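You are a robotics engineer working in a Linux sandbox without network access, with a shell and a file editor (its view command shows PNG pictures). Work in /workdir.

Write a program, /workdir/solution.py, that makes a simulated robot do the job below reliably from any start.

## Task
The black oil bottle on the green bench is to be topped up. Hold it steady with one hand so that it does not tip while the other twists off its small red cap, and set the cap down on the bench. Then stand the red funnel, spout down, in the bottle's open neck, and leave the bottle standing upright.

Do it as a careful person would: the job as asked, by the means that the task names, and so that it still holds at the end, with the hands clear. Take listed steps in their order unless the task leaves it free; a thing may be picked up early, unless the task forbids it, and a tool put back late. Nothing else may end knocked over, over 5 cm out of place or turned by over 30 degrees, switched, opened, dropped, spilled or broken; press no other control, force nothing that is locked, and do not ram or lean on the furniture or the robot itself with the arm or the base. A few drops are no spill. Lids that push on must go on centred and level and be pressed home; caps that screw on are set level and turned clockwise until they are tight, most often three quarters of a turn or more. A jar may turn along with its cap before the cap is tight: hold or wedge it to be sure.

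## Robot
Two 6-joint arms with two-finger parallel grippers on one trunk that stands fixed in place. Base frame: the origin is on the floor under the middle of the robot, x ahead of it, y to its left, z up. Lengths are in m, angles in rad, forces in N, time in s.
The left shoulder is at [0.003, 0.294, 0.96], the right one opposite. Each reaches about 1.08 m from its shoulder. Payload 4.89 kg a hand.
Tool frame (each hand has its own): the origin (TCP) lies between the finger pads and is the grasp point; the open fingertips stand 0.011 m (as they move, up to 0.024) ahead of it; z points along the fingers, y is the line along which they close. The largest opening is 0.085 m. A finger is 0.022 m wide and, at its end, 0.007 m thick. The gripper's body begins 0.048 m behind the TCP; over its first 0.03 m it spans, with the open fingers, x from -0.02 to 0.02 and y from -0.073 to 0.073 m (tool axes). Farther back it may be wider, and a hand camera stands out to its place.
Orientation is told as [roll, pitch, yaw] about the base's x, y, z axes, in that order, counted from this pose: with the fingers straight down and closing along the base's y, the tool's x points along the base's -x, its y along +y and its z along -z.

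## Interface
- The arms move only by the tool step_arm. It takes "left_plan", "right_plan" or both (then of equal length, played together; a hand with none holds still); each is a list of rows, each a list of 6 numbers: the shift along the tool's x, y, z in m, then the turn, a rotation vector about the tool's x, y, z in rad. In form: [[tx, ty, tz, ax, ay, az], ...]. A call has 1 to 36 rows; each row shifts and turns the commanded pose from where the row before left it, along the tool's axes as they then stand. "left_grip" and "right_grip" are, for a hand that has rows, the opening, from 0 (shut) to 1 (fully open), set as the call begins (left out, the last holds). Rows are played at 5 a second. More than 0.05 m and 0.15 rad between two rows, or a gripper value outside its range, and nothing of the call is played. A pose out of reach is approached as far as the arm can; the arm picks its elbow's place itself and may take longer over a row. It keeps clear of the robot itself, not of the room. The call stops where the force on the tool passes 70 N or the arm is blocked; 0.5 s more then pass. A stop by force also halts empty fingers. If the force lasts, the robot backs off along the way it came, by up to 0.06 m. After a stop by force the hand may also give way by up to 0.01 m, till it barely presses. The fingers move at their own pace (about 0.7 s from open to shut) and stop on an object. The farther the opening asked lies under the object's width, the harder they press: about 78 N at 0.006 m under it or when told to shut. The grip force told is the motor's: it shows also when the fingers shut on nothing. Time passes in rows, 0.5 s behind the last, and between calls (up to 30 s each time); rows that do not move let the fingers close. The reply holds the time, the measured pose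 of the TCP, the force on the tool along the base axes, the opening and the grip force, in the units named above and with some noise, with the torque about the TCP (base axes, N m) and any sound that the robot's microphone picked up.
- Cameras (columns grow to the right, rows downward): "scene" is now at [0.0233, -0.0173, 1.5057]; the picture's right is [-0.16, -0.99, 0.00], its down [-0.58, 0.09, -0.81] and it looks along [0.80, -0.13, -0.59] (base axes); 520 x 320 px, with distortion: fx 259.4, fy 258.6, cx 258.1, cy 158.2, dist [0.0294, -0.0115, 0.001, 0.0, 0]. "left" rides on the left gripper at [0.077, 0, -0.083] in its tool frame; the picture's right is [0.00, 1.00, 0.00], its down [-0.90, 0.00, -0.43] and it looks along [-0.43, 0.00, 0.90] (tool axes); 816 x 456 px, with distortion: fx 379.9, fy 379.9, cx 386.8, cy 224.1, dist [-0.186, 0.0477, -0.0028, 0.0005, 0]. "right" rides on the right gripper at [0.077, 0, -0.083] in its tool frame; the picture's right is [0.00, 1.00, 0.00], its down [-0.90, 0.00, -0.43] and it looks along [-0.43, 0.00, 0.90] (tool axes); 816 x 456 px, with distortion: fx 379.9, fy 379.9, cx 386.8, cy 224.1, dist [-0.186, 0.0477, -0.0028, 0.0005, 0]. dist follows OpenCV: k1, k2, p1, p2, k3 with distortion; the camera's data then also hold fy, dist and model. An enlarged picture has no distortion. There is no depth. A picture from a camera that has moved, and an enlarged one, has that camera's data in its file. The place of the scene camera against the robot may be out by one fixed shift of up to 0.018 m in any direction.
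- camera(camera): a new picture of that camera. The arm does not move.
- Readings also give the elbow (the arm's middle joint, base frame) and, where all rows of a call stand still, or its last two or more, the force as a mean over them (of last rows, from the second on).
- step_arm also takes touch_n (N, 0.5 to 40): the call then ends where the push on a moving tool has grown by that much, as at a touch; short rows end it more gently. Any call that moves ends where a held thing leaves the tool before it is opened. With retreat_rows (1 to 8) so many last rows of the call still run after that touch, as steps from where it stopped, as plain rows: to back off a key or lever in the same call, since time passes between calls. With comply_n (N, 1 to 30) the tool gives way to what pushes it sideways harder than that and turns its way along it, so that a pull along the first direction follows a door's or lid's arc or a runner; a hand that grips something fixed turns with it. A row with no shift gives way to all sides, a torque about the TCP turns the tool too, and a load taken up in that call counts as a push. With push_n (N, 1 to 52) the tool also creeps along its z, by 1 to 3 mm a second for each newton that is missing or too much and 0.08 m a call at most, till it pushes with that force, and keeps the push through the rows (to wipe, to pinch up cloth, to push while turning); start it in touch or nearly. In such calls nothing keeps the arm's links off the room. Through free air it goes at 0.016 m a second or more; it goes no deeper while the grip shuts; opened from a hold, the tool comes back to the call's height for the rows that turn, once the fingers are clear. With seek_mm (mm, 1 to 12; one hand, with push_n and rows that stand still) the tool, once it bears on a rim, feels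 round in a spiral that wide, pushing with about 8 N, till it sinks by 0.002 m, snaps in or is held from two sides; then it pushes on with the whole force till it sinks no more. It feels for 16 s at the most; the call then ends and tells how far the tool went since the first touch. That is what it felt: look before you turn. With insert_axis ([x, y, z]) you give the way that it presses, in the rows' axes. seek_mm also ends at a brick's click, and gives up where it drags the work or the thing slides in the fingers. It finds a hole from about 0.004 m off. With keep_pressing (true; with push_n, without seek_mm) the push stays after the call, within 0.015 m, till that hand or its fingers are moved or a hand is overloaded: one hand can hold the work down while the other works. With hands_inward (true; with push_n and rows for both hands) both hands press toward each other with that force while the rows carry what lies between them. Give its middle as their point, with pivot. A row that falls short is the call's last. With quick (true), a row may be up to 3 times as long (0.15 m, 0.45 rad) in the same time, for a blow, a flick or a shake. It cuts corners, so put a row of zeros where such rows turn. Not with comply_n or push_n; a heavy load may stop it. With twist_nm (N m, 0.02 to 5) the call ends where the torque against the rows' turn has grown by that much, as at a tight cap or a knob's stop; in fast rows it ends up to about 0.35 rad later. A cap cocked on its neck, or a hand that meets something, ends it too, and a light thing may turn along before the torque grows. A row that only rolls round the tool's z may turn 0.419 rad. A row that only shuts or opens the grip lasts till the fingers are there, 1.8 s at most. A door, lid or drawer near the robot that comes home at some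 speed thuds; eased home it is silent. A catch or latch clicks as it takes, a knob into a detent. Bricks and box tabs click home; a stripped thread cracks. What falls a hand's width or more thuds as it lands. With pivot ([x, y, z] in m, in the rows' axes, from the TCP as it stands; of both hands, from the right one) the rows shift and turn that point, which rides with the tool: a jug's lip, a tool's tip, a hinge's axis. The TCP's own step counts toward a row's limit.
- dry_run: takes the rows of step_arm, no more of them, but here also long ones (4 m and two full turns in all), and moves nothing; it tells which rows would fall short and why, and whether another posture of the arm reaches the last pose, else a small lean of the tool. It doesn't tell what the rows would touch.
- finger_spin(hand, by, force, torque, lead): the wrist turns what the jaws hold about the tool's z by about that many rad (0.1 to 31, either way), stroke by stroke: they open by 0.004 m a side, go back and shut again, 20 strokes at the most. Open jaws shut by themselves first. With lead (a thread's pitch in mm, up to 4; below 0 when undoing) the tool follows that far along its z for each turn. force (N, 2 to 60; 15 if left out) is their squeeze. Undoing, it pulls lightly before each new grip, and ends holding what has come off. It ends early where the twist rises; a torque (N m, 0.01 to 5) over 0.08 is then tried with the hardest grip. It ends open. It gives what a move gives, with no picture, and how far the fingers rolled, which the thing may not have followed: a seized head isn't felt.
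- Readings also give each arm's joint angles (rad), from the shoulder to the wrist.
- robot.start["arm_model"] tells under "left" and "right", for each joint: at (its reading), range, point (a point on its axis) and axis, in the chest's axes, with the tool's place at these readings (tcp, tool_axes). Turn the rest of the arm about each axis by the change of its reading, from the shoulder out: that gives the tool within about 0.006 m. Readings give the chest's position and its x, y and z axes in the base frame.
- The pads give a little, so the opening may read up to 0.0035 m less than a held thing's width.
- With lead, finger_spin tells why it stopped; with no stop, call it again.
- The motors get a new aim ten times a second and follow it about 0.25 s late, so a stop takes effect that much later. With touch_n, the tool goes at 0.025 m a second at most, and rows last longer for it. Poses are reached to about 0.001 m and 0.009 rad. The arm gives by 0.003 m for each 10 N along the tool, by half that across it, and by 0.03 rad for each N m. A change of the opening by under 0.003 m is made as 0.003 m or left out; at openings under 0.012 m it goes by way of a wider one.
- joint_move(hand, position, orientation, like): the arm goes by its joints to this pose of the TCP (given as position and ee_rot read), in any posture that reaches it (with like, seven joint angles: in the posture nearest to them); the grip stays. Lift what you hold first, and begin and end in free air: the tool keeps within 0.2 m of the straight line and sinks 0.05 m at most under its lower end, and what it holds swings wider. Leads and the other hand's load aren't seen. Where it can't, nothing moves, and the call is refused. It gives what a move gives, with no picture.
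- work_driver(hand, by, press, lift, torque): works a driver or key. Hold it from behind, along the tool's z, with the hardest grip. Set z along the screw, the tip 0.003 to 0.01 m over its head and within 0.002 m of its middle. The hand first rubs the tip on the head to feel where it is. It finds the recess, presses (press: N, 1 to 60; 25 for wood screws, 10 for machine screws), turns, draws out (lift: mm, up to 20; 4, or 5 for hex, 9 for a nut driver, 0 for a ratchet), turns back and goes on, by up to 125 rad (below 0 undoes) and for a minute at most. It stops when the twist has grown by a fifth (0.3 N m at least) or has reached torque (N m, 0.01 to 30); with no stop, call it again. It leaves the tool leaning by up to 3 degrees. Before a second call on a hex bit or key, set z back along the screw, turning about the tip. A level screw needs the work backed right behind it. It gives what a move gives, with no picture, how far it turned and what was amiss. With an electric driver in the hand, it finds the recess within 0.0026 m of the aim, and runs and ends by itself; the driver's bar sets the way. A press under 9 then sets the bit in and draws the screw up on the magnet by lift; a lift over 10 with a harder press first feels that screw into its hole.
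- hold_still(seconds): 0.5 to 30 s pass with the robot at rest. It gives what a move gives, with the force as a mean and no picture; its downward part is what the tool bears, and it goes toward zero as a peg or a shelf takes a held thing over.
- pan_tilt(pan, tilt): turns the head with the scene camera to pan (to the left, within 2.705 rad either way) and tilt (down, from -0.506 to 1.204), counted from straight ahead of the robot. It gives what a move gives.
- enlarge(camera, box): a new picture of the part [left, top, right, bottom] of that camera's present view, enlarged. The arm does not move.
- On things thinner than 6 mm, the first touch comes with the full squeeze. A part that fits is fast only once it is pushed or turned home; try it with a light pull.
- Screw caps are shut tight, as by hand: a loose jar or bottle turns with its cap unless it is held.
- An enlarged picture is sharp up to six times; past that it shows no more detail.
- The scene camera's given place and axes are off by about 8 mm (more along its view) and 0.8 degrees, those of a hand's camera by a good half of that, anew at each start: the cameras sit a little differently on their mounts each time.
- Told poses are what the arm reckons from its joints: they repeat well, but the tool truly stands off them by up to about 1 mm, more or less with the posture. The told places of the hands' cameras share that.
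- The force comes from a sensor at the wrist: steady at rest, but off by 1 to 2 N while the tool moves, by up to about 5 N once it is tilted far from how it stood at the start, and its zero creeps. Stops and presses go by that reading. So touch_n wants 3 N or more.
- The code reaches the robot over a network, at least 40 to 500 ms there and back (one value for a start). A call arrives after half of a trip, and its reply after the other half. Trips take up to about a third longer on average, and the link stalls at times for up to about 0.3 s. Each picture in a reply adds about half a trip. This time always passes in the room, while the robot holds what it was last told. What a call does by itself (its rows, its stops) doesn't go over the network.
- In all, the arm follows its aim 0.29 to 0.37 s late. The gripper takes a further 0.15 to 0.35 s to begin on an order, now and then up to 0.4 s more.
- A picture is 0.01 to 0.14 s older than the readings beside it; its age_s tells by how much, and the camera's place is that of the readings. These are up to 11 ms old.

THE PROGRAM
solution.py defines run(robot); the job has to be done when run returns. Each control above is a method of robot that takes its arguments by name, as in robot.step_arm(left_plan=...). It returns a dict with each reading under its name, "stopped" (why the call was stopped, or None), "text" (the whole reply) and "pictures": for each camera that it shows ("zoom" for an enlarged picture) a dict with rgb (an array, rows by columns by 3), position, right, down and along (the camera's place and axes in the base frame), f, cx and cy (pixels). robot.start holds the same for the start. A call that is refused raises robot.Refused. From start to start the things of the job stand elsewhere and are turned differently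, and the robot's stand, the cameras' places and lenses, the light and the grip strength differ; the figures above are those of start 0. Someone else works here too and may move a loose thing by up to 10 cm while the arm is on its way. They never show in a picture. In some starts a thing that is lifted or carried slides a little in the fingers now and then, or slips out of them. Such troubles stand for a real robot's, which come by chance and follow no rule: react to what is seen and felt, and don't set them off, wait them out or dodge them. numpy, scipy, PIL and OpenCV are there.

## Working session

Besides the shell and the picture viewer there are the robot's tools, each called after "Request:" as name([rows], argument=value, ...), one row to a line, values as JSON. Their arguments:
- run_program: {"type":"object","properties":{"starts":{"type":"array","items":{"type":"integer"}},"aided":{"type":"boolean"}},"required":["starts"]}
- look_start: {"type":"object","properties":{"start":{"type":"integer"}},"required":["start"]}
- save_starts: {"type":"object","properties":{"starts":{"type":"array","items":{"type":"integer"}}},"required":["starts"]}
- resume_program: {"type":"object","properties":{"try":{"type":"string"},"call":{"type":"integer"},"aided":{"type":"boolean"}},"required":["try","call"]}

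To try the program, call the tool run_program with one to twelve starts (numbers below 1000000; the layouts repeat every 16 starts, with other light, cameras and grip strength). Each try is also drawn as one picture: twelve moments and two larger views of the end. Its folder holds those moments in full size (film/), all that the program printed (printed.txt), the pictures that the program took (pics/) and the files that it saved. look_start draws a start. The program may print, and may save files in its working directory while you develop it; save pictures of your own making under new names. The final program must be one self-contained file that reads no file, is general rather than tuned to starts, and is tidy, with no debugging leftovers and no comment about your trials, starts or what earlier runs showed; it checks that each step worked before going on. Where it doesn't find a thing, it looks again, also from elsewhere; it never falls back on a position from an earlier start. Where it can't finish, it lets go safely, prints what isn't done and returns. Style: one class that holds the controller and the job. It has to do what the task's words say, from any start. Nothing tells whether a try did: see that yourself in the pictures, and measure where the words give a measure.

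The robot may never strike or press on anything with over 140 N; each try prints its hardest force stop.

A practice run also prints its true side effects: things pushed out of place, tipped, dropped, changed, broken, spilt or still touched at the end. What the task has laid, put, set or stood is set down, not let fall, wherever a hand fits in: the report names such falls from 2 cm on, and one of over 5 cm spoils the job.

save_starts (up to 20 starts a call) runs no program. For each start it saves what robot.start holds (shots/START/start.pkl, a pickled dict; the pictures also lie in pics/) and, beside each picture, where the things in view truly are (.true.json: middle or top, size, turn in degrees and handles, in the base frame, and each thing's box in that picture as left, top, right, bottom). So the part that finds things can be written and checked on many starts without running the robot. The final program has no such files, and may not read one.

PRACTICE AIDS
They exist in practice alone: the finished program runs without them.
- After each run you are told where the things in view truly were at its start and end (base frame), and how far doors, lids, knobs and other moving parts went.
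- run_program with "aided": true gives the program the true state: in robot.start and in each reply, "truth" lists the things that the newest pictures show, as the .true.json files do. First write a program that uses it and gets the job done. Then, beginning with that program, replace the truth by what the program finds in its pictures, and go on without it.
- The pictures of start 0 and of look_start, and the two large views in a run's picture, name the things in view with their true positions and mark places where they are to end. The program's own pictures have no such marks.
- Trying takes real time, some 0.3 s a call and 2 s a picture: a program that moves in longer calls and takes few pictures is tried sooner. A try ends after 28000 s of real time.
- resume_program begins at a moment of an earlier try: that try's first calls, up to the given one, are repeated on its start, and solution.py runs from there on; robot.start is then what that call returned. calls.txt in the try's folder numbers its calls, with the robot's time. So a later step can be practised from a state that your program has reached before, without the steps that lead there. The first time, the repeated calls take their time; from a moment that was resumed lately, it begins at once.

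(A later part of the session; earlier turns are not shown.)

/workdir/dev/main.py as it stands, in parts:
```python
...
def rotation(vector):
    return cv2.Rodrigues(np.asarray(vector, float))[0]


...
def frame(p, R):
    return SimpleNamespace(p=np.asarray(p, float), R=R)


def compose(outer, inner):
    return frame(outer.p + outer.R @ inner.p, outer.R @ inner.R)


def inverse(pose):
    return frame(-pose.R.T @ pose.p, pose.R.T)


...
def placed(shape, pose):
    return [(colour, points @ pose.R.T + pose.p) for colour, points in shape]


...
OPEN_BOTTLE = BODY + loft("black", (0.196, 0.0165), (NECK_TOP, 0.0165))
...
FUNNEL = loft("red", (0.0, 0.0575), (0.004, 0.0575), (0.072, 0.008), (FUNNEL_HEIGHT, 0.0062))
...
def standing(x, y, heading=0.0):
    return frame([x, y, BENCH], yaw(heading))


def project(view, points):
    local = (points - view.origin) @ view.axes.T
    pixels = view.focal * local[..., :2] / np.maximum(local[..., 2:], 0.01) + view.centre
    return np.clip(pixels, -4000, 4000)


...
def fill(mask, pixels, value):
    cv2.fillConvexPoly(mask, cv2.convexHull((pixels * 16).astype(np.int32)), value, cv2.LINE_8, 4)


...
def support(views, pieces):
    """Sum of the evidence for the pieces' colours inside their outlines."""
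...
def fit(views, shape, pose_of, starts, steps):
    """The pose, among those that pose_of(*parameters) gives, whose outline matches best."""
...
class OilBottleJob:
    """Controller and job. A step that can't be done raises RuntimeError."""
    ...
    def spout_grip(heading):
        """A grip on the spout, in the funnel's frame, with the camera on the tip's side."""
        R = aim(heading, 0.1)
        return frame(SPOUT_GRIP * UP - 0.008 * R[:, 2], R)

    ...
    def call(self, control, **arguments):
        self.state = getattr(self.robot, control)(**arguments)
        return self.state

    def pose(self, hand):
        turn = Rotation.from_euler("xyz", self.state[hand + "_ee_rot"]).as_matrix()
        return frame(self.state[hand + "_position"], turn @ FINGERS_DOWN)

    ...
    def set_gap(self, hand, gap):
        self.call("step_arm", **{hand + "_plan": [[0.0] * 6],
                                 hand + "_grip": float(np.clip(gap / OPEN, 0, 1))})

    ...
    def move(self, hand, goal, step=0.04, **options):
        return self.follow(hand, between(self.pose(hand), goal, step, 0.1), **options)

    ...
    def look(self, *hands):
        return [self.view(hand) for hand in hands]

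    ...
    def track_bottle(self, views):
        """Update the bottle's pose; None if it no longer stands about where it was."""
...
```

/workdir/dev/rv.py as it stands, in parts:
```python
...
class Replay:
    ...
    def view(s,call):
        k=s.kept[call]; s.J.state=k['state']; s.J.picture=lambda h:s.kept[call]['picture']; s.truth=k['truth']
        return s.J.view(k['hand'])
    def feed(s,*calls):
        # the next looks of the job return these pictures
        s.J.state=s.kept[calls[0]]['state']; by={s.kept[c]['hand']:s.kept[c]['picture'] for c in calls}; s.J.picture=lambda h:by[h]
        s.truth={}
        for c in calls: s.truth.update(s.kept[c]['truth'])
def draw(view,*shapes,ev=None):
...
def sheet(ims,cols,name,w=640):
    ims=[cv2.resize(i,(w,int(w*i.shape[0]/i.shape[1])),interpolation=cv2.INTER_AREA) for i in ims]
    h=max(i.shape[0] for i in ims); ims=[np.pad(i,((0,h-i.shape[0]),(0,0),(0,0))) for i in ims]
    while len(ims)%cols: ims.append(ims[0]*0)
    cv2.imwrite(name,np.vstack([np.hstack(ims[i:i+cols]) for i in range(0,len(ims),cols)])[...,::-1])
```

```bash
cd /workdir && cat > /tmp/a.py <<'E'
import sys,re,glob; sys.path.insert(0,'dev')
from rv import *
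ims=[]
for run in sorted(glob.glob('runs/020_start*'))+['runs/017_start0']:
    R=Replay(run[5:]); J=R.J
    calls=[int(l.split()[0]) for l in open(run+'/log.txt') if 'track_funnel_in_hand' in l and 'RAISED' not in l]
    for c in calls[:3]:
        R.feed(c-1,c); T=R.truth; vs=J.look('left','right'); tool=J.pose('right')
        tb=T['way oil bottle']; b0=standing(tb['centre'][0]+.003,tb['centre'][1]-.003,np.radians(tb['yaw']+3))
        out=f"{run[5:]} {c:3d}"
        for name,v in (('L',vs[:1]),('LR',vs)):
            J.bottle_shape=OPEN_BOTTLE; J.bottle=b0; b=J.track_bottle(v)
            e=(b.p-tb['centre'])*[1,1,0]@tool.R*1e3 if b else np.zeros(3)*np.nan
            out+=f" | {name} lat {e[1]:5.1f} fwd {e[2]:5.1f}"
            if name=='L': bl=b
        n=fit(vs[1:],OPEN_BOTTLE[-2:],lambda y:frame(bl.p+y*tool.R[:,1]*[1,1,0],bl.R),[(0,)],[.004]); e=(n.p-tb['centre'])*[1,1,0]@tool.R*1e3
        out+=f" | 2step lat {e[1]:5.1f} c {n.contrast:.2f}"
        nom=inverse(J.spout_grip(0))
        def pose_of(x,z,turn): return compose(tool,compose(frame([x,0,z],rotation([0,turn,0])),nom))
        f=fit(vs[:1],FUNNEL,pose_of,[(0,0,0),(0,-.02,0)],[.006,.006,.12]); lp=compose(inverse(tool),f); t=T['funnel']
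        e=f.R.T@(np.array(t['centre'])-f.p)-[0,0,.0625]
        out+=f" | tip {((lp.p+.125*lp.R[:,2])*1e3).round(1)} c {f.contrast:.2f} rad {np.hypot(*e[:2])*1e3-10:.1f} ax {e[2]*1e3:.1f} tilt {np.degrees(np.arccos(f.R[2,2])):.0f}/{t['tilt']}"
        print(out)
        if c==calls[0]: ims.append(draw(vs[1],placed(OPEN_BOTTLE[-2:],n),ev='black'))
sheet(ims,3,'/tmp/a.png',480)
E
python3 /tmp/a.py
```

```text
020_start0  72 | L lat   0.3 fwd   3.2 | LR lat   0.6 fwd   3.2 | 2step lat   0.5 c 0.36 | tip [36.4 -0.   3.2] c 0.84 rad 2.0 ax 1.5 tilt 179/179
020_start0  76 | L lat   1.2 fwd   3.0 | LR lat   0.6 fwd   3.0 | 2step lat   0.5 c 0.45 | tip [35.9 -0.   3.5] c 0.82 rad 1.5 ax 1.6 tilt 178/179
020_start0  80 | L lat   0.0 fwd   4.0 | LR lat   nan fwd   nan | 2step lat   1.4 c 0.10 | tip [36.1  0.   5.3] c 0.82 rad 2.3 ax 1.1 tilt 180/179
020_start1  66 | L lat  -0.8 fwd   0.6 | LR lat  -0.4 fwd   0.4 | 2step lat  -0.8 c 0.39 | tip [29.3  0.  -2.5] c 0.85 rad 0.3 ax -0.7 tilt 175/174
020_start1  70 | L lat  -0.4 fwd   0.7 | LR lat  -0.6 fwd  -2.9 | 2step lat  -0.8 c 0.59 | tip [23.3 -0.  -9.2] c 0.89 rad -0.0 ax -0.3 tilt 178/178
020_start1 100 | L lat  -1.1 fwd   0.7 | LR lat  -0.2 fwd   0.3 | 2step lat  -0.5 c 0.39 | tip [37.2  0.   4.8] c 0.88 rad 0.4 ax -2.0 tilt 179/180
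020_start2  96 | L lat  -1.8 fwd   1.2 | LR lat  -3.4 fwd   1.4 | 2step lat  -5.0 c 0.27 | tip [21.4  0.  15.5] c 0.67 rad 0.8 ax 15.7 tilt 179/180
020_start2 126 | L lat  -2.1 fwd   1.3 | LR lat  -3.5 fwd   1.1 | 2step lat  -5.5 c 0.25 | tip [21.   0.  17.1] c 0.67 rad 3.6 ax 16.0 tilt 180/180
020_start2 155 | L lat  -1.0 fwd   1.8 | LR lat  -3.6 fwd   1.7 | 2step lat  -5.0 c 0.29 | tip [22.1  0.  15.4] c 0.68 rad 0.4 ax 14.9 tilt 179/180
020_start3  88 | L lat   0.5 fwd   0.4 | LR lat  -5.3 fwd  -0.1 | 2step lat -22.0 c 0.39 | tip [11.7 -0.   2.5] c 0.56 rad 9.1 ax 15.8 tilt 174/175
020_start3 116 | L lat  -0.1 fwd   0.2 | LR lat  -5.9 fwd  -0.8 | 2step lat -22.0 c 0.30 | tip [23.3  0.  15.6] c 0.61 rad 12.3 ax 13.7 tilt 177/176
020_start3 144 | L lat  -0.2 fwd   0.3 | LR lat  -2.6 fwd   0.2 | 2step lat -23.0 c 0.34 | tip [22.7 -0.  15.3] c 0.62 rad 12.6 ax 12.8 tilt 177/177
020_start4  88 | L lat   1.6 fwd   1.6 | LR lat   1.5 fwd   1.7 | 2step lat   1.6 c 0.53 | tip [25.7  0.  14.3] c 0.65 rad 9.4 ax 6.8 tilt 177/177
020_start4 116 | L lat   0.9 fwd   2.1 | LR lat   1.7 fwd   2.2 | 2step lat   2.0 c 0.24 | tip [35.4  0.   1.5] c 0.87 rad 0.1 ax -1.1 tilt 173/173
020_start4 120 | L lat   0.7 fwd   1.5 | LR lat  -2.6 fwd  -1.1 | 2step lat  -2.4 c 0.28 | tip [36.3  0.   3.7] c 0.84 rad 0.5 ax -1.5 tilt 176/176
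020_start5  98 | L lat  -1.2 fwd  -1.2 | LR lat   nan fwd   nan | 2step lat -24.8 c 0.35 | tip [20.1  0.  11.1] c 0.64 rad 1.8 ax 14.2 tilt 175/178
020_start5 102 | L lat  -0.8 fwd  -1.3 | LR lat  -4.1 fwd  -7.0 | 2step lat  -3.6 c 0.29 | tip [33.6 -0.   6.2] c 0.66 rad -0.3 ax 0.1 tilt 176/177
020_start5 106 | L lat  -2.7 fwd  -1.7 | LR lat   1.3 fwd  -2.3 | 2step lat   0.5 c 0.25 | tip [34.5  0.   5.5] c 0.79 rad -0.3 ax -0.4 tilt 176/177
020_start6  73 | L lat  -1.3 fwd  -0.6 | LR lat  -2.5 fwd  -0.6 | 2step lat  -2.2 c 0.25 | tip [ 17.2   0.  -23. ] c 0.60 rad -2.0 ax 11.3 tilt 160/180
020_start6  77 | L lat  -1.0 fwd  -0.7 | LR lat  -3.2 fwd  -1.0 | 2step lat  -3.5 c 0.49 | tip [36.1  0.   4.7] c 0.75 rad 1.0 ax 0.1 tilt 179/179
020_start6  81 | L lat  -1.8 fwd  -0.4 | LR lat   0.4 fwd  -9.8 | 2step lat  -1.5 c 0.08 | tip [36.   0.   4.3] c 0.90 rad 1.3 ax -0.3 tilt 180/179
020_start7  88 | L lat   6.7 fwd   2.4 | LR lat   2.3 fwd   2.5 | 2step lat   0.5 c 0.53 | tip [18.4 -0.  14.7] c 0.60 rad 12.4 ax 19.6 tilt 176/176
020_start7 123 | L lat   6.3 fwd   2.2 | LR lat   2.5 fwd   2.2 | 2step lat  -0.1 c 0.24 | tip [15.4  0.  10.9] c 0.57 rad 9.2 ax 20.1 tilt 175/176
017_start0  60 | L lat   1.9 fwd   1.1 | LR lat   3.2 fwd   1.3 | 2step lat   7.8 c 0.24 | tip [39.6  0.   4. ] c 0.93 rad 0.8 ax -2.2 tilt 179/179
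017_start0  63 | L lat   2.0 fwd   1.1 | LR lat   7.4 fwd  -1.9 | 2step lat   7.5 c 0.24 | tip [37.6  0.   3.5] c 0.91 rad 0.9 ax -0.8 tilt 179/179
017_start0  67 | L lat   1.2 fwd   1.2 | LR lat   nan fwd   nan | 2step lat   0.0 c 0.13 | tip [39.2  0.   2.8] c 0.93 rad 1.0 ax -2.3 tilt 180/179
```

View /tmp/a.png

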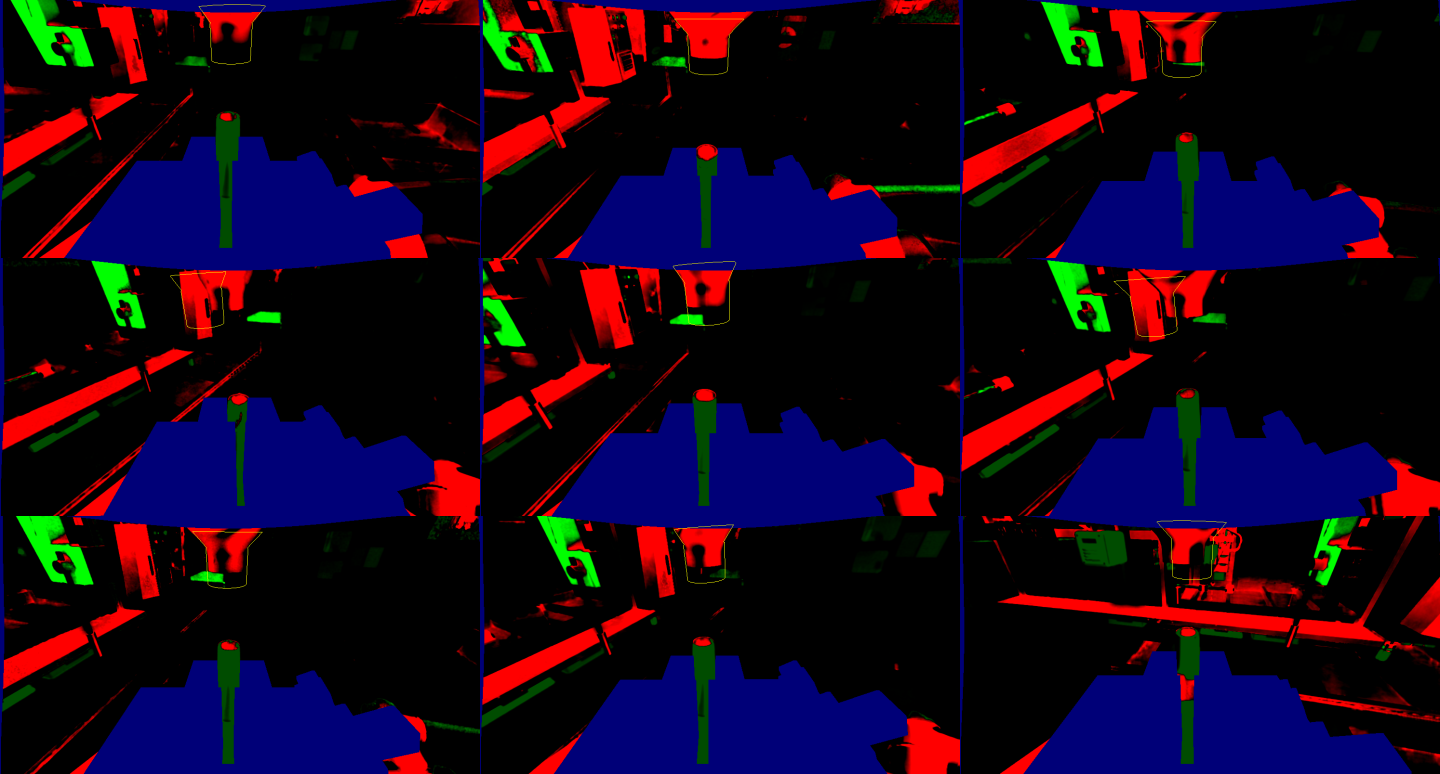

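```bash
cd /workdir && cat > /tmp/a.py <<'E'
import sys,re,glob; sys.path.insert(0,'dev')
from rv import *
ims=[]
for run,c in (('020_start2',96),('020_start7',88),('020_start6',73)):
    R=Replay(run); J=R.J; R.feed(c-1,c); T=R.truth; vs=J.look('left','right'); tool=J.pose('right')
    nom=inverse(J.spout_grip(0))
    def pose_of(x,z,turn): return compose(tool,compose(frame([x,0,z],rotation([0,turn,0])),nom))
    f=fit(vs[:1],FUNNEL,pose_of,[(0,0,0),(0,-.02,0)],[.006,.006,.12])
    print(support(vs[:1],placed(FUNNEL,f)),support(vs[:1],placed(FUNNEL,pose_of(0,0,0))))
    tb=T['way oil bottle']; b=standing(*tb['centre'][:2],np.radians(tb['yaw']))
    ims+=[draw(vs[0],placed(FUNNEL,f),placed(FUNNEL,pose_of(0,0,0)))[200:500,170:570],draw(vs[0],placed(FUNNEL,f),placed(FUNNEL,pose_of(0,0,0)),ev='red')[200:500,170:570],draw(vs[1],placed(OPEN_BOTTLE,b))[10:190,350:590]]
sheet(ims,3,'/tmp/a.png',480)
E
python3 /tmp/a.py
```

```text
10967.30903840065 9877.256264597178
8046.341653227806 7100.835704863071
8678.391562730074 8279.364922761917
```

View /tmp/a.png

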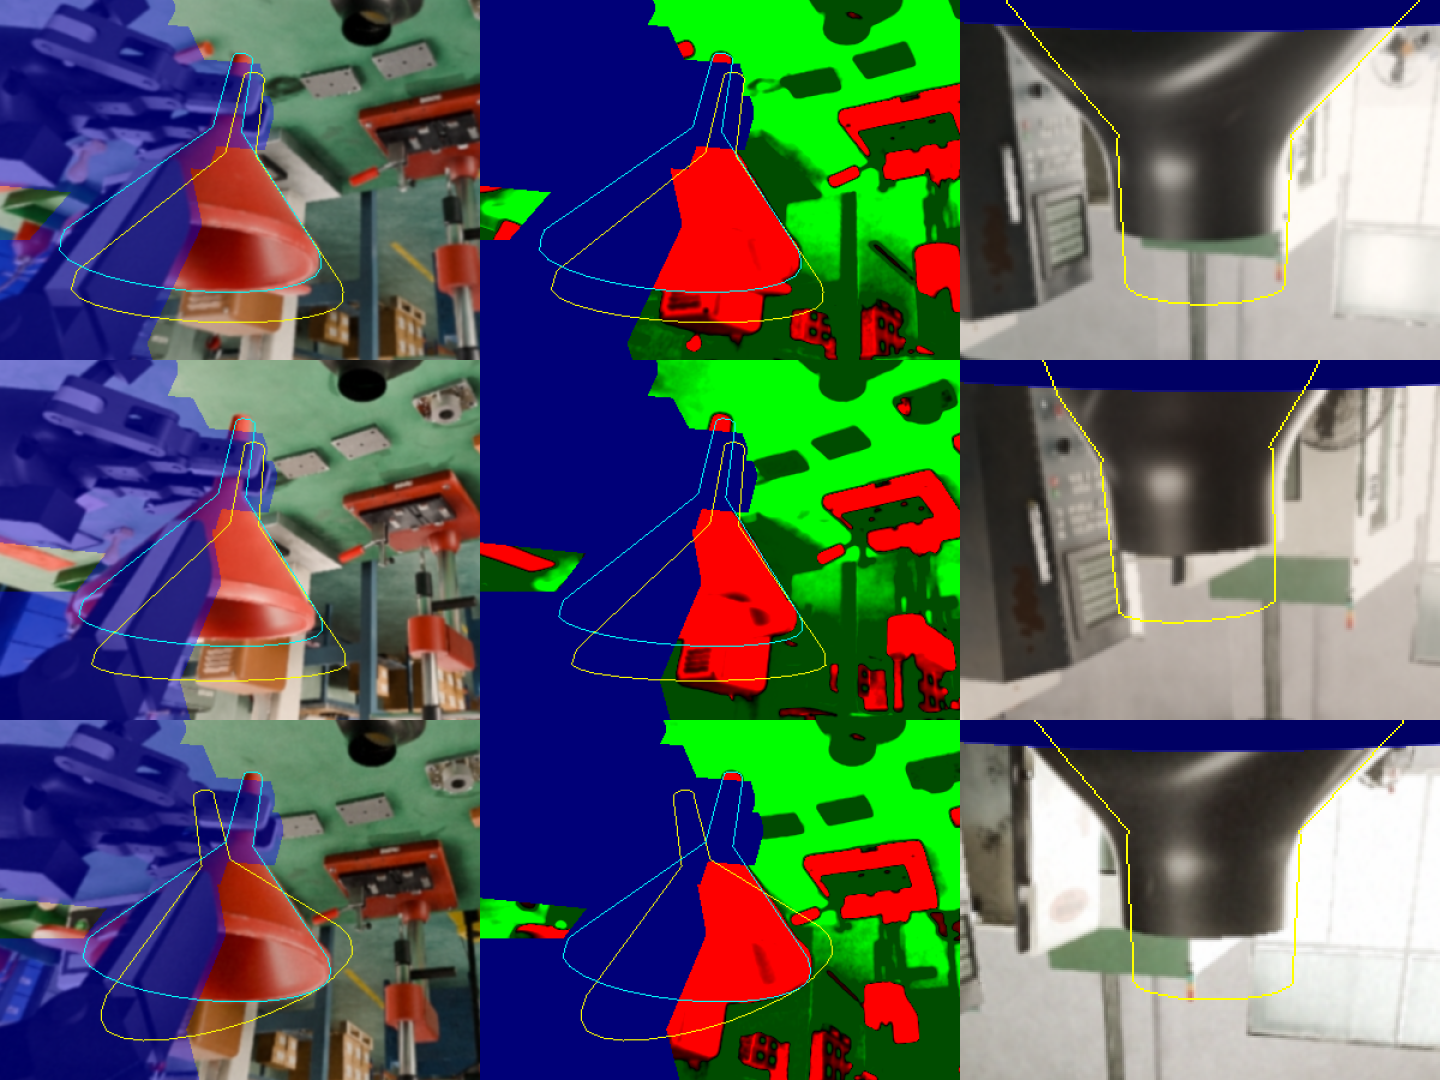

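```bash
cd /workdir && grep -n -E "put_down -> True|put_down left|grip 85" runs/020_start6/log.txt | head -4 | cut -c1-150; cat dev/main.py > solution.py && cat >> solution.py <<'E'


def run(robot):
    J = OilBottleJob(robot); J.call('hold_still', seconds=0.5)
    J.bottle = standing(0.771, 0.233, np.radians(15)); J.bottle_shape = OPEN_BOTTLE
    R = J.pose('left').R
    J.move('left', frame([*J.pose('left').p[:2], 1.13], R)); J.set_gap('left', 0)
    J.move('left', frame([0.771, 0.233, 1.12], R))
    # reference: the bench
    for off in (0.016, -0.016, 0.006, 0.0):
        p = np.array([0.771, 0.233, 1.105]) + off * R[:, 0]
        J.move('left', frame(p, R)); J.move('left', frame(p - [0, 0, .06], R), step=0.002, touch_n=4)
        print(off, J.state['left_position'], J.state['left_ft_force'], J.state['stopped'] is not None)
        J.move('left', frame(p, R))
    p = np.array([0.771, 0.34, 1.12]); J.move('left', frame(p, R)); p[:2] = [0.83, 0.32]; p[2] = 0.9; J.move('left', frame(p, R)); J.move('left', frame(p - [0, 0, .06], R), step=0.002, touch_n=4)
    print('bench', J.state['left_position'], J.state['left_ft_force'])
E
cat > /tmp/b.py <<'E'
import sys,re,glob; sys.path.insert(0,'dev')
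from rv import *
ims=[]
for run in sorted(glob.glob('runs/020_start*'))+['runs/017_start0']:
    R=Replay(run[5:]); J=R.J
    c=[int(l.split()[0]) for l in open(run+'/log.txt') if 'track_funnel_in_hand' in l and 'RAISED' not in l][0]
    R.feed(c-1,c); v=J.view('left'); tool=J.pose('right')
    m=np.zeros(v.seen.shape,np.uint8)
    for _,p in placed(FUNNEL,compose(tool,inverse(J.spout_grip(0)))): fill(m,project(v,p),1)
    m=cv2.erode(m,np.ones((15,15)))*v.seen
    r,g,b=v.rgb[m>0].T
    h=(g-b)/np.maximum(r-np.minimum(g,b),1)
    bench=v.rgb[(v.colours['bench']>.9)&(v.seen>0)]
    print(run[5:],'funnel hue',np.percentile(h,[2,25,50,75,98]).round(2),'bench',np.median(bench,0))
    r,g,b=cv2.split(v.rgb); hh=(g-b)/np.maximum(r-np.minimum(g,b),1)
    im=cv2.applyColorMap(np.clip((hh+.2)*255/.8,0,255).astype(np.uint8),cv2.COLORMAP_JET)[...,::-1]*(v.colours['red']>.5)[...,None]
    ims.append(im[150:520,100:750].astype(np.uint8))
sheet(ims,3,'/tmp/a.png',480)
E
python3 /tmp/b.py
```

```text
32: 34   61.6   put_down left
38: 39   73.5    . step_arm left grip 85 [0.77  0.393 0.887] gap 0.0851 0.2 F [-0.3, 0.4, 0.2]  way[0.771,0.233,0.962]t0 lid[0.77,0.393,0.861]t0 fun[0
39: 40   75.4   put_down -> True
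40: 41   76.9   . step_arm right grip 85 [0.749 0.226 0.95 ] gap 0.0851 0.1 F [-1.1, -1.3, -0.4]  way[0.771,0.233,0.961]t0 lid[0.77,0.393,0.861]t0 fun
020_start0 funnel hue [0.   0.05 0.08 0.11 0.17] bench [ 99.478 152.873 123.352]
020_start1 funnel hue [0.05 0.08 0.11 0.18 0.22] bench [ 91.424 163.873 125.524]
020_start2 funnel hue [0.02 0.09 0.11 0.13 0.15] bench [ 89.527 139.336 106.193]
020_start3 funnel hue [-6.33  0.05  0.07  0.08 11.72] bench [ 82.706 141.37  119.649]
020_start4 funnel hue [0.02 0.1  0.13 0.16 0.18] bench [105.685 163.494 128.466]
020_start5 funnel hue [0.04 0.08 0.11 0.14 0.15] bench [ 95.32  150.487 120.669]
020_start6 funnel hue [0.02 0.12 0.14 0.18 0.21] bench [106.064 148.612 111.971]
020_start7 funnel hue [0.09 0.12 0.13 0.14 0.17] bench [113.057 160.188 121.79 ]
017_start0 funnel hue [-0.01  0.05  0.08  0.11  0.13] bench [116.971 156.975 134.303]
```

View /tmp/a.png

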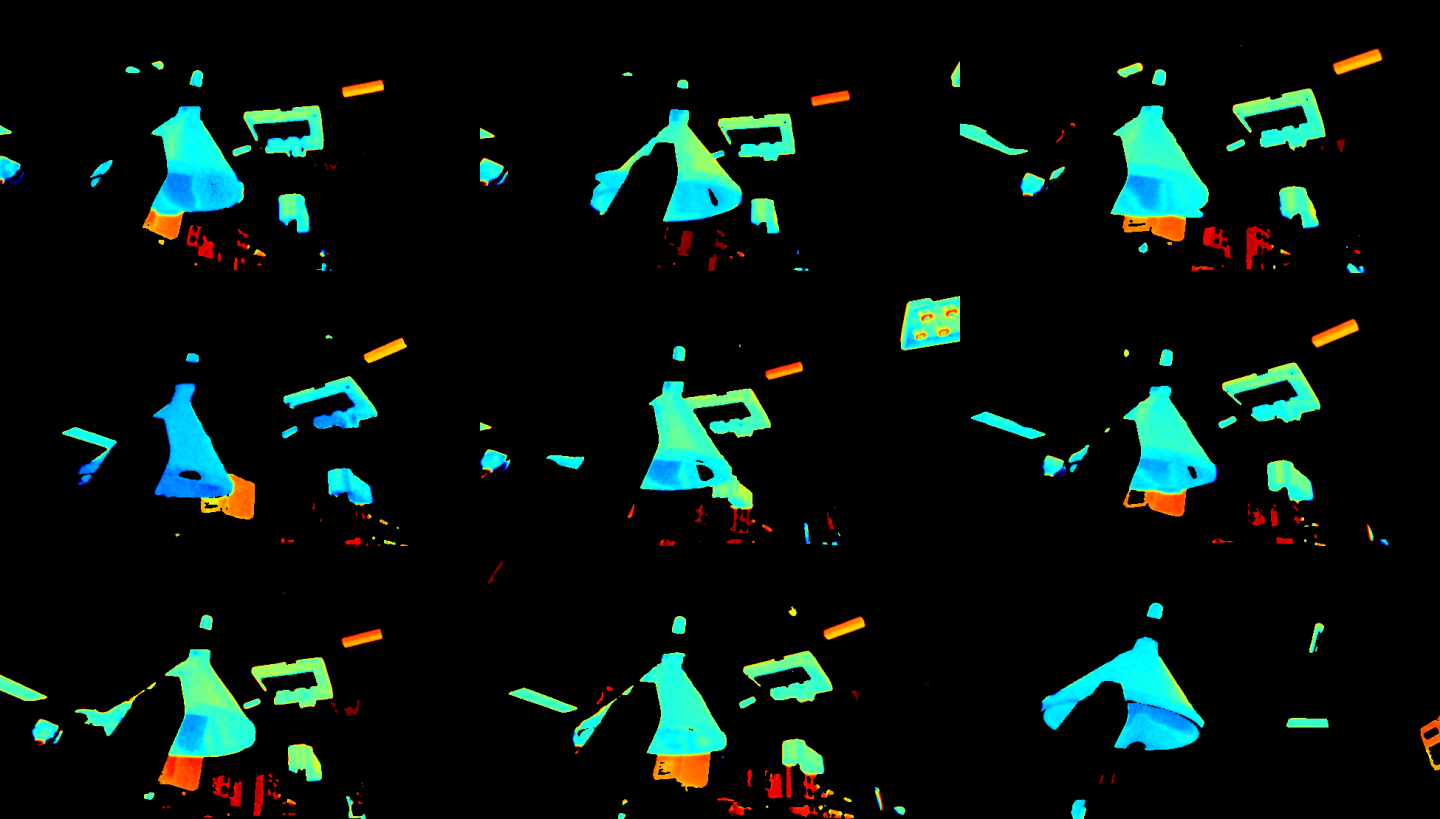

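Request:
resume_program(try="runs/020_start6", call=40)

```text
start 6: the program ran to its end; ended at 104 s after 19 calls; force stops 0; side effects: way oil bottle is still touched; picture: runs/021_start6/film.png
truly, at the start (base frame, m): way oil bottle middle [0.771, 0.233, 0.961], turned 15.0 degrees; funnel middle [0.831, -0.177, 0.912], turned -128.0 degrees; lid middle [0.771, 0.233, 1.065], turned 15.0 degrees
truly, at the end (base frame, m): way oil bottle middle [0.771, 0.232, 0.962], turned 14.0 degrees; funnel middle [0.831, -0.177, 0.912], turned -128.0 degrees; lid middle [0.77, 0.393, 0.861], turned -170.0 degrees; milled pump housing middle [1.05, 0.28, 0.865], turned -87.0 degrees; washed pump housing middle [1.05, 0.4, 0.865], turned -91.0 degrees; washed pump housing middle [1.05, 0.52, 0.865], turned -95.0 degrees; oil stone middle [1.16, 0.34, 0.86], turned -80.0 degrees; drilled adapter plate middle [1.106, 0.13, 0.855], turned -87.0 degrees; brass bush middle [1.038, 0.656, 0.864], turned -90.0 degrees; burred adapter plate middle [1.116, 0.01, 0.855], turned -94.0 degrees; brass bush middle [1.095, 0.654, 0.864], turned -90.0 degrees; brass bush middle [1.038, 0.7, 0.864], turned -90.0 degrees; red bush tray middle [1.065, 0.7, 0.862], turned -90.0 degrees
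0.016 [0.7555, 0.2369, 1.0963] [-0.2, -0.2, 0.5] True
-0.016 [0.7865, 0.2278, 1.0963] [-1.4, -0.2, 0.3] True
0.006 [0.7648, 0.2345, 1.0963] [-0.9, -0.1, 1.0] True
0.0 [0.7708, 0.233, 1.0873] [-0.1, 0.9, -0.1] True
bench [0.8318, 0.3209, 0.897] [-0.1, 1.2, -0.1]
```

```bash
cd /workdir && grep -h "force on the tool changed" runs/020_start*/log.txt | sed -E 's/the commanded pose.*(way\[)/\1/; s/: the force on the tool changed by as much as was asked//' | cut -c1-230; cat runs/021_start6/calls.txt | tail -5; sed -n 33,38p runs/020_start6/log.txt | cut -c1-600
```

```text
 27   45.9     . step_arm right  [0.781 0.118 0.95 ] gap 0.054 72.5 F [1.9, -3.1, -2.4] stopped in row 5 (right hand); way[0.799,0.135,0.962]t1 lid[0.798,0.134,1.066]t1 fun[0.856,-0.252,0.912]t0
 43  103.9     . step_arm left  [0.76  0.297 0.873] gap 0.0397 77.5 F [-0.4, 0.0, 1.3] stopped in row 10 (left hand); way[0.799,0.135,0.962]t0 lid[0.76,0.296,0.862]t0 fun[0.856,-0.252,0.912]t0
 37   74.5     . step_arm left  [0.768 0.335 0.873] gap 0.0394 58.6 F [-0.2, 0.2, 1.0] stopped in row 11 (left hand); way[0.768,0.174,0.962]t0 lid[0.769,0.335,0.861]t1 fun[0.84,-0.201,0.912]t0
 74  132.1     . step_arm right  [ 0.795 -0.053  0.967] gap 0.016 60.5 F [-3.9, 1.8, 6.5] stopped in row 3 (right hand); way[0.768,0.174,0.961]t0 lid[0.769,0.335,0.861]t0 fun[0.794,-0.062,0.921]t11
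 27   37.5     . step_arm left  [0.763 0.13  0.969] gap 0.0547 66.6 F [-0.2, -3.0, -5.3] stopped in row 5 (left hand); way[0.794,0.134,0.962]t1 lid[0.793,0.135,1.066]t1 fun[0.769,-0.233,0.912]t0
 60  112.0     . step_arm left  [0.796 0.296 0.873] gap 0.0391 69.1 F [-0.1, -0.2, 1.4] stopped in row 10 (left hand); way[0.795,0.134,0.962]t0 lid[0.796,0.295,0.862]t0 fun[0.769,-0.233,0.912]t0
100  181.2     . step_arm right  [ 0.775 -0.455  0.939] gap 0.0179 70.6 F [-1.3, 0.2, 0.4] stopped in row 10 (right hand); way[0.795,0.134,0.961]t0 lid[0.796,0.294,0.861]t0 fun[0.786,-0.446,0.913]t0
130  238.7     . step_arm right  [ 0.776 -0.313  0.94 ] gap 0.0177 71.1 F [-0.5, 1.3, 0.6] stopped in row 10 (right hand); way[0.795,0.134,0.961]t0 lid[0.796,0.294,0.861]t0 fun[0.787,-0.306,0.913]t0
159  289.8     . step_arm right  [ 0.756 -0.174  0.94 ] gap 0.0179 71.5 F [-1.1, 0.2, -0.1] stopped in row 10 (right hand); way[0.795,0.134,0.961]t0 lid[0.796,0.294,0.861]t0 fun[0.768,-0.166,0.913]t0
189  342.5     . step_arm right  [ 0.737 -0.034  0.941] gap 0.0177 71.8 F [-0.9, -0.1, -0.4] stopped in row 10 (right hand); way[0.795,0.134,0.961]t0 lid[0.796,0.294,0.861]t0 fun[0.748,-0.025,0.913]t0
217  389.7     . step_arm right  [ 0.737 -0.175  0.94 ] gap 0.0179 71.5 F [-1.6, -0.7, -0.5] stopped in row 10 (right hand); way[0.795,0.134,0.961]t0 lid[0.796,0.294,0.861]t0 fun[0.748,-0.165,0.913]t0
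 27   34.4     . step_arm left  [0.816 0.203 0.968] gap 0.0552 46.3 F [1.0, 0.5, -3.7] stopped in row 6 (left hand); way[0.83,0.229,0.962]t1 lid[0.83,0.228,1.066]t1 fun[0.842,-0.092,0.912]t0
 60  100.8     . step_arm left  [0.815 0.409 0.872] gap 0.0392 62.1 F [-0.4, 0.3, 0.7] stopped in row 10 (left hand); way[0.833,0.229,0.962]t0 lid[0.814,0.409,0.861]t0 fun[0.842,-0.092,0.912]t0
 91  146.8     . step_arm right  [ 0.846 -0.234  0.957] gap 0.016 64.3 F [2.2, -6.3, 0.9] stopped in row 6 (right hand); way[0.833,0.229,0.961]t0 lid[0.814,0.409,0.861]t0 fun[0.83,-0.236,0.913]t0
119  186.9     . step_arm right  [ 0.835 -0.375  0.958] gap 0.0163 64.6 F [2.5, -7.1, 0.0] stopped in row 5 (right hand); way[0.833,0.229,0.961]t0 lid[0.814,0.409,0.861]t0 fun[0.821,-0.375,0.916]t2
147  227.8     . step_arm right  [ 0.829 -0.231  0.952] gap 0.0163 64.9 F [1.2, -5.9, 0.1] stopped in row 7 (right hand); way[0.833,0.229,0.961]t0 lid[0.814,0.409,0.861]t0 fun[0.815,-0.233,0.913]t0
175  268.3     . step_arm right  [ 0.839 -0.09   0.94 ] gap 0.0176 65.0 F [2.7, -7.0, 1.3] stopped in row 11 (right hand); way[0.833,0.229,0.961]t0 lid[0.814,0.409,0.861]t0 fun[0.833,-0.09,0.913]t0
203  307.8     . step_arm right  [ 0.837 -0.23   0.946] gap 0.0173 64.7 F [2.6, -7.2, 0.1] stopped in row 8 (right hand); way[0.833,0.229,0.961]t0 lid[0.814,0.409,0.861]t0 fun[0.829,-0.23,0.913]t0
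231  347.9     . step_arm right  [ 0.832 -0.089  0.952] gap 0.0168 64.6 F [1.5, -7.2, -0.1] stopped in row 7 (right hand); way[0.833,0.229,0.961]t0 lid[0.814,0.409,0.861]t0 fun[0.821,-0.089,0.915]t2
 27   35.9     . step_arm left  [0.732 0.356 0.968] gap 0.0548 65.4 F [1.8, -0.5, -6.1] stopped in row 5 (left hand); way[0.728,0.323,0.962]t1 lid[0.729,0.324,1.066]t1 fun[0.739,-0.12,0.912]t0
 60  107.0     . step_arm left  [0.769 0.503 0.873] gap 0.0389 70.0 F [0.5, 0.6, 0.3] stopped in row 11 (left hand); way[0.729,0.322,0.962]t0 lid[0.769,0.503,0.867]t1 fun[0.739,-0.12,0.912]t0
 91  157.7     . step_arm right  [ 0.757 -0.254  0.953] gap 0.0167 69.7 F [-1.0, 3.7, -3.3] stopped in row 6 (right hand); way[0.729,0.322,0.961]t0 lid[0.772,0.503,0.861]t0 fun[0.754,-0.263,0.915]t3
 27   37.5     . step_arm left  [0.784 0.255 0.968] gap 0.0549 56.1 F [-1.5, -0.3, -4.9] stopped in row 5 (left hand); way[0.815,0.259,0.962]t0 lid[0.815,0.26,1.066]t0 fun[0.792,-0.041,0.912]t0
 60  106.3     . step_arm left  [0.816 0.415 0.888] gap 0.0391 58.8 F [0.9, 1.2, 1.2] stopped in row 6 (left hand); way[0.817,0.256,0.962]t0 lid[0.816,0.415,0.861]t0 fun[0.792,-0.041,0.912]t0
 37   70.7     . step_arm left  [0.771 0.393 0.887] gap 0.0392 68.7 F [-0.3, 0.3, 0.7] stopped in row 7 (left hand); way[0.771,0.233,0.962]t0 lid[0.77,0.393,0.861]t0 fun[0.831,-0.177,0.912]t0
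 27   38.9     . step_arm left  [0.752 0.271 0.969] gap 0.0547 59.4 F [1.3, 0.2, -4.0] stopped in row 5 (left hand); way[0.778,0.288,0.962]t0 lid[0.778,0.287,1.066]t0 fun[0.824,-0.22,0.912]t0
 60  114.1     . step_arm left  [0.777 0.475 0.873] gap 0.0388 79.0 F [-0.2, -0.1, 1.9] stopped in row 10 (left hand); way[0.777,0.295,0.962]t0 lid[0.777,0.475,0.862]t0 fun[0.824,-0.22,0.912]t0
 91  166.1     . step_arm right  [ 0.826 -0.085  0.97 ] gap 0.0156 79.0 F [-2.4, 2.1, 4.7] stopped in row 3 (right hand); way[0.777,0.295,0.961]t0 lid[0.777,0.475,0.861]t0 fun[0.824,-0.079,0.913]t0
55 97.4 s step_arm
56 98.5 s step_arm
57 100.7 s step_arm
58 102.6 s step_arm
59 103.9 s step_arm
 34   61.6    plan_put_down -> [0.771 0.393 0.873] hd -16 dip 90
 36   68.7    travel -> True left [0.771 0.393 0.903] hd -16 dip 90 q [-0.15  0.61  0.    1.39  2.    1.57 -0.42]
 37   70.7     . step_arm left  [0.771 0.393 0.887] gap 0.0392 68.7 F [-0.3, 0.3, 0.7] stopped in row 7 (left hand): the force on the tool changed by as much as was asked; the commanded pose now lies on the row's line, as far along as the tool got way[0.771,0.233,0.962]t0 lid[0.77,0.393,0.861]t0 fun[0.831,-0.177,0.912]t0
 37   70.7    follow -> SHORT left by [-0.305 -0.66  34.   ] rot 0.01
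 38   72.0    . step_arm left grip 47 [0.77  0.393 0.887] gap 0.0475 0.0 F [-0.3, 0.4, 0.8]  way[0.771,0.233,0.962]t0 lid[0.77,0.393,0.861]t0 fun[0.831,-0.177,0.912]t0
 39   73.5    . step_arm left grip 85 [0.77  0.393 0.887] gap 0.0851 0.2 F [-0.3, 0.4, 0.2]  way[0.771,0.233,0.962]t0 lid[0.77,0.393,0.861]t0 fun[0.831,-0.177,0.912]t0
```

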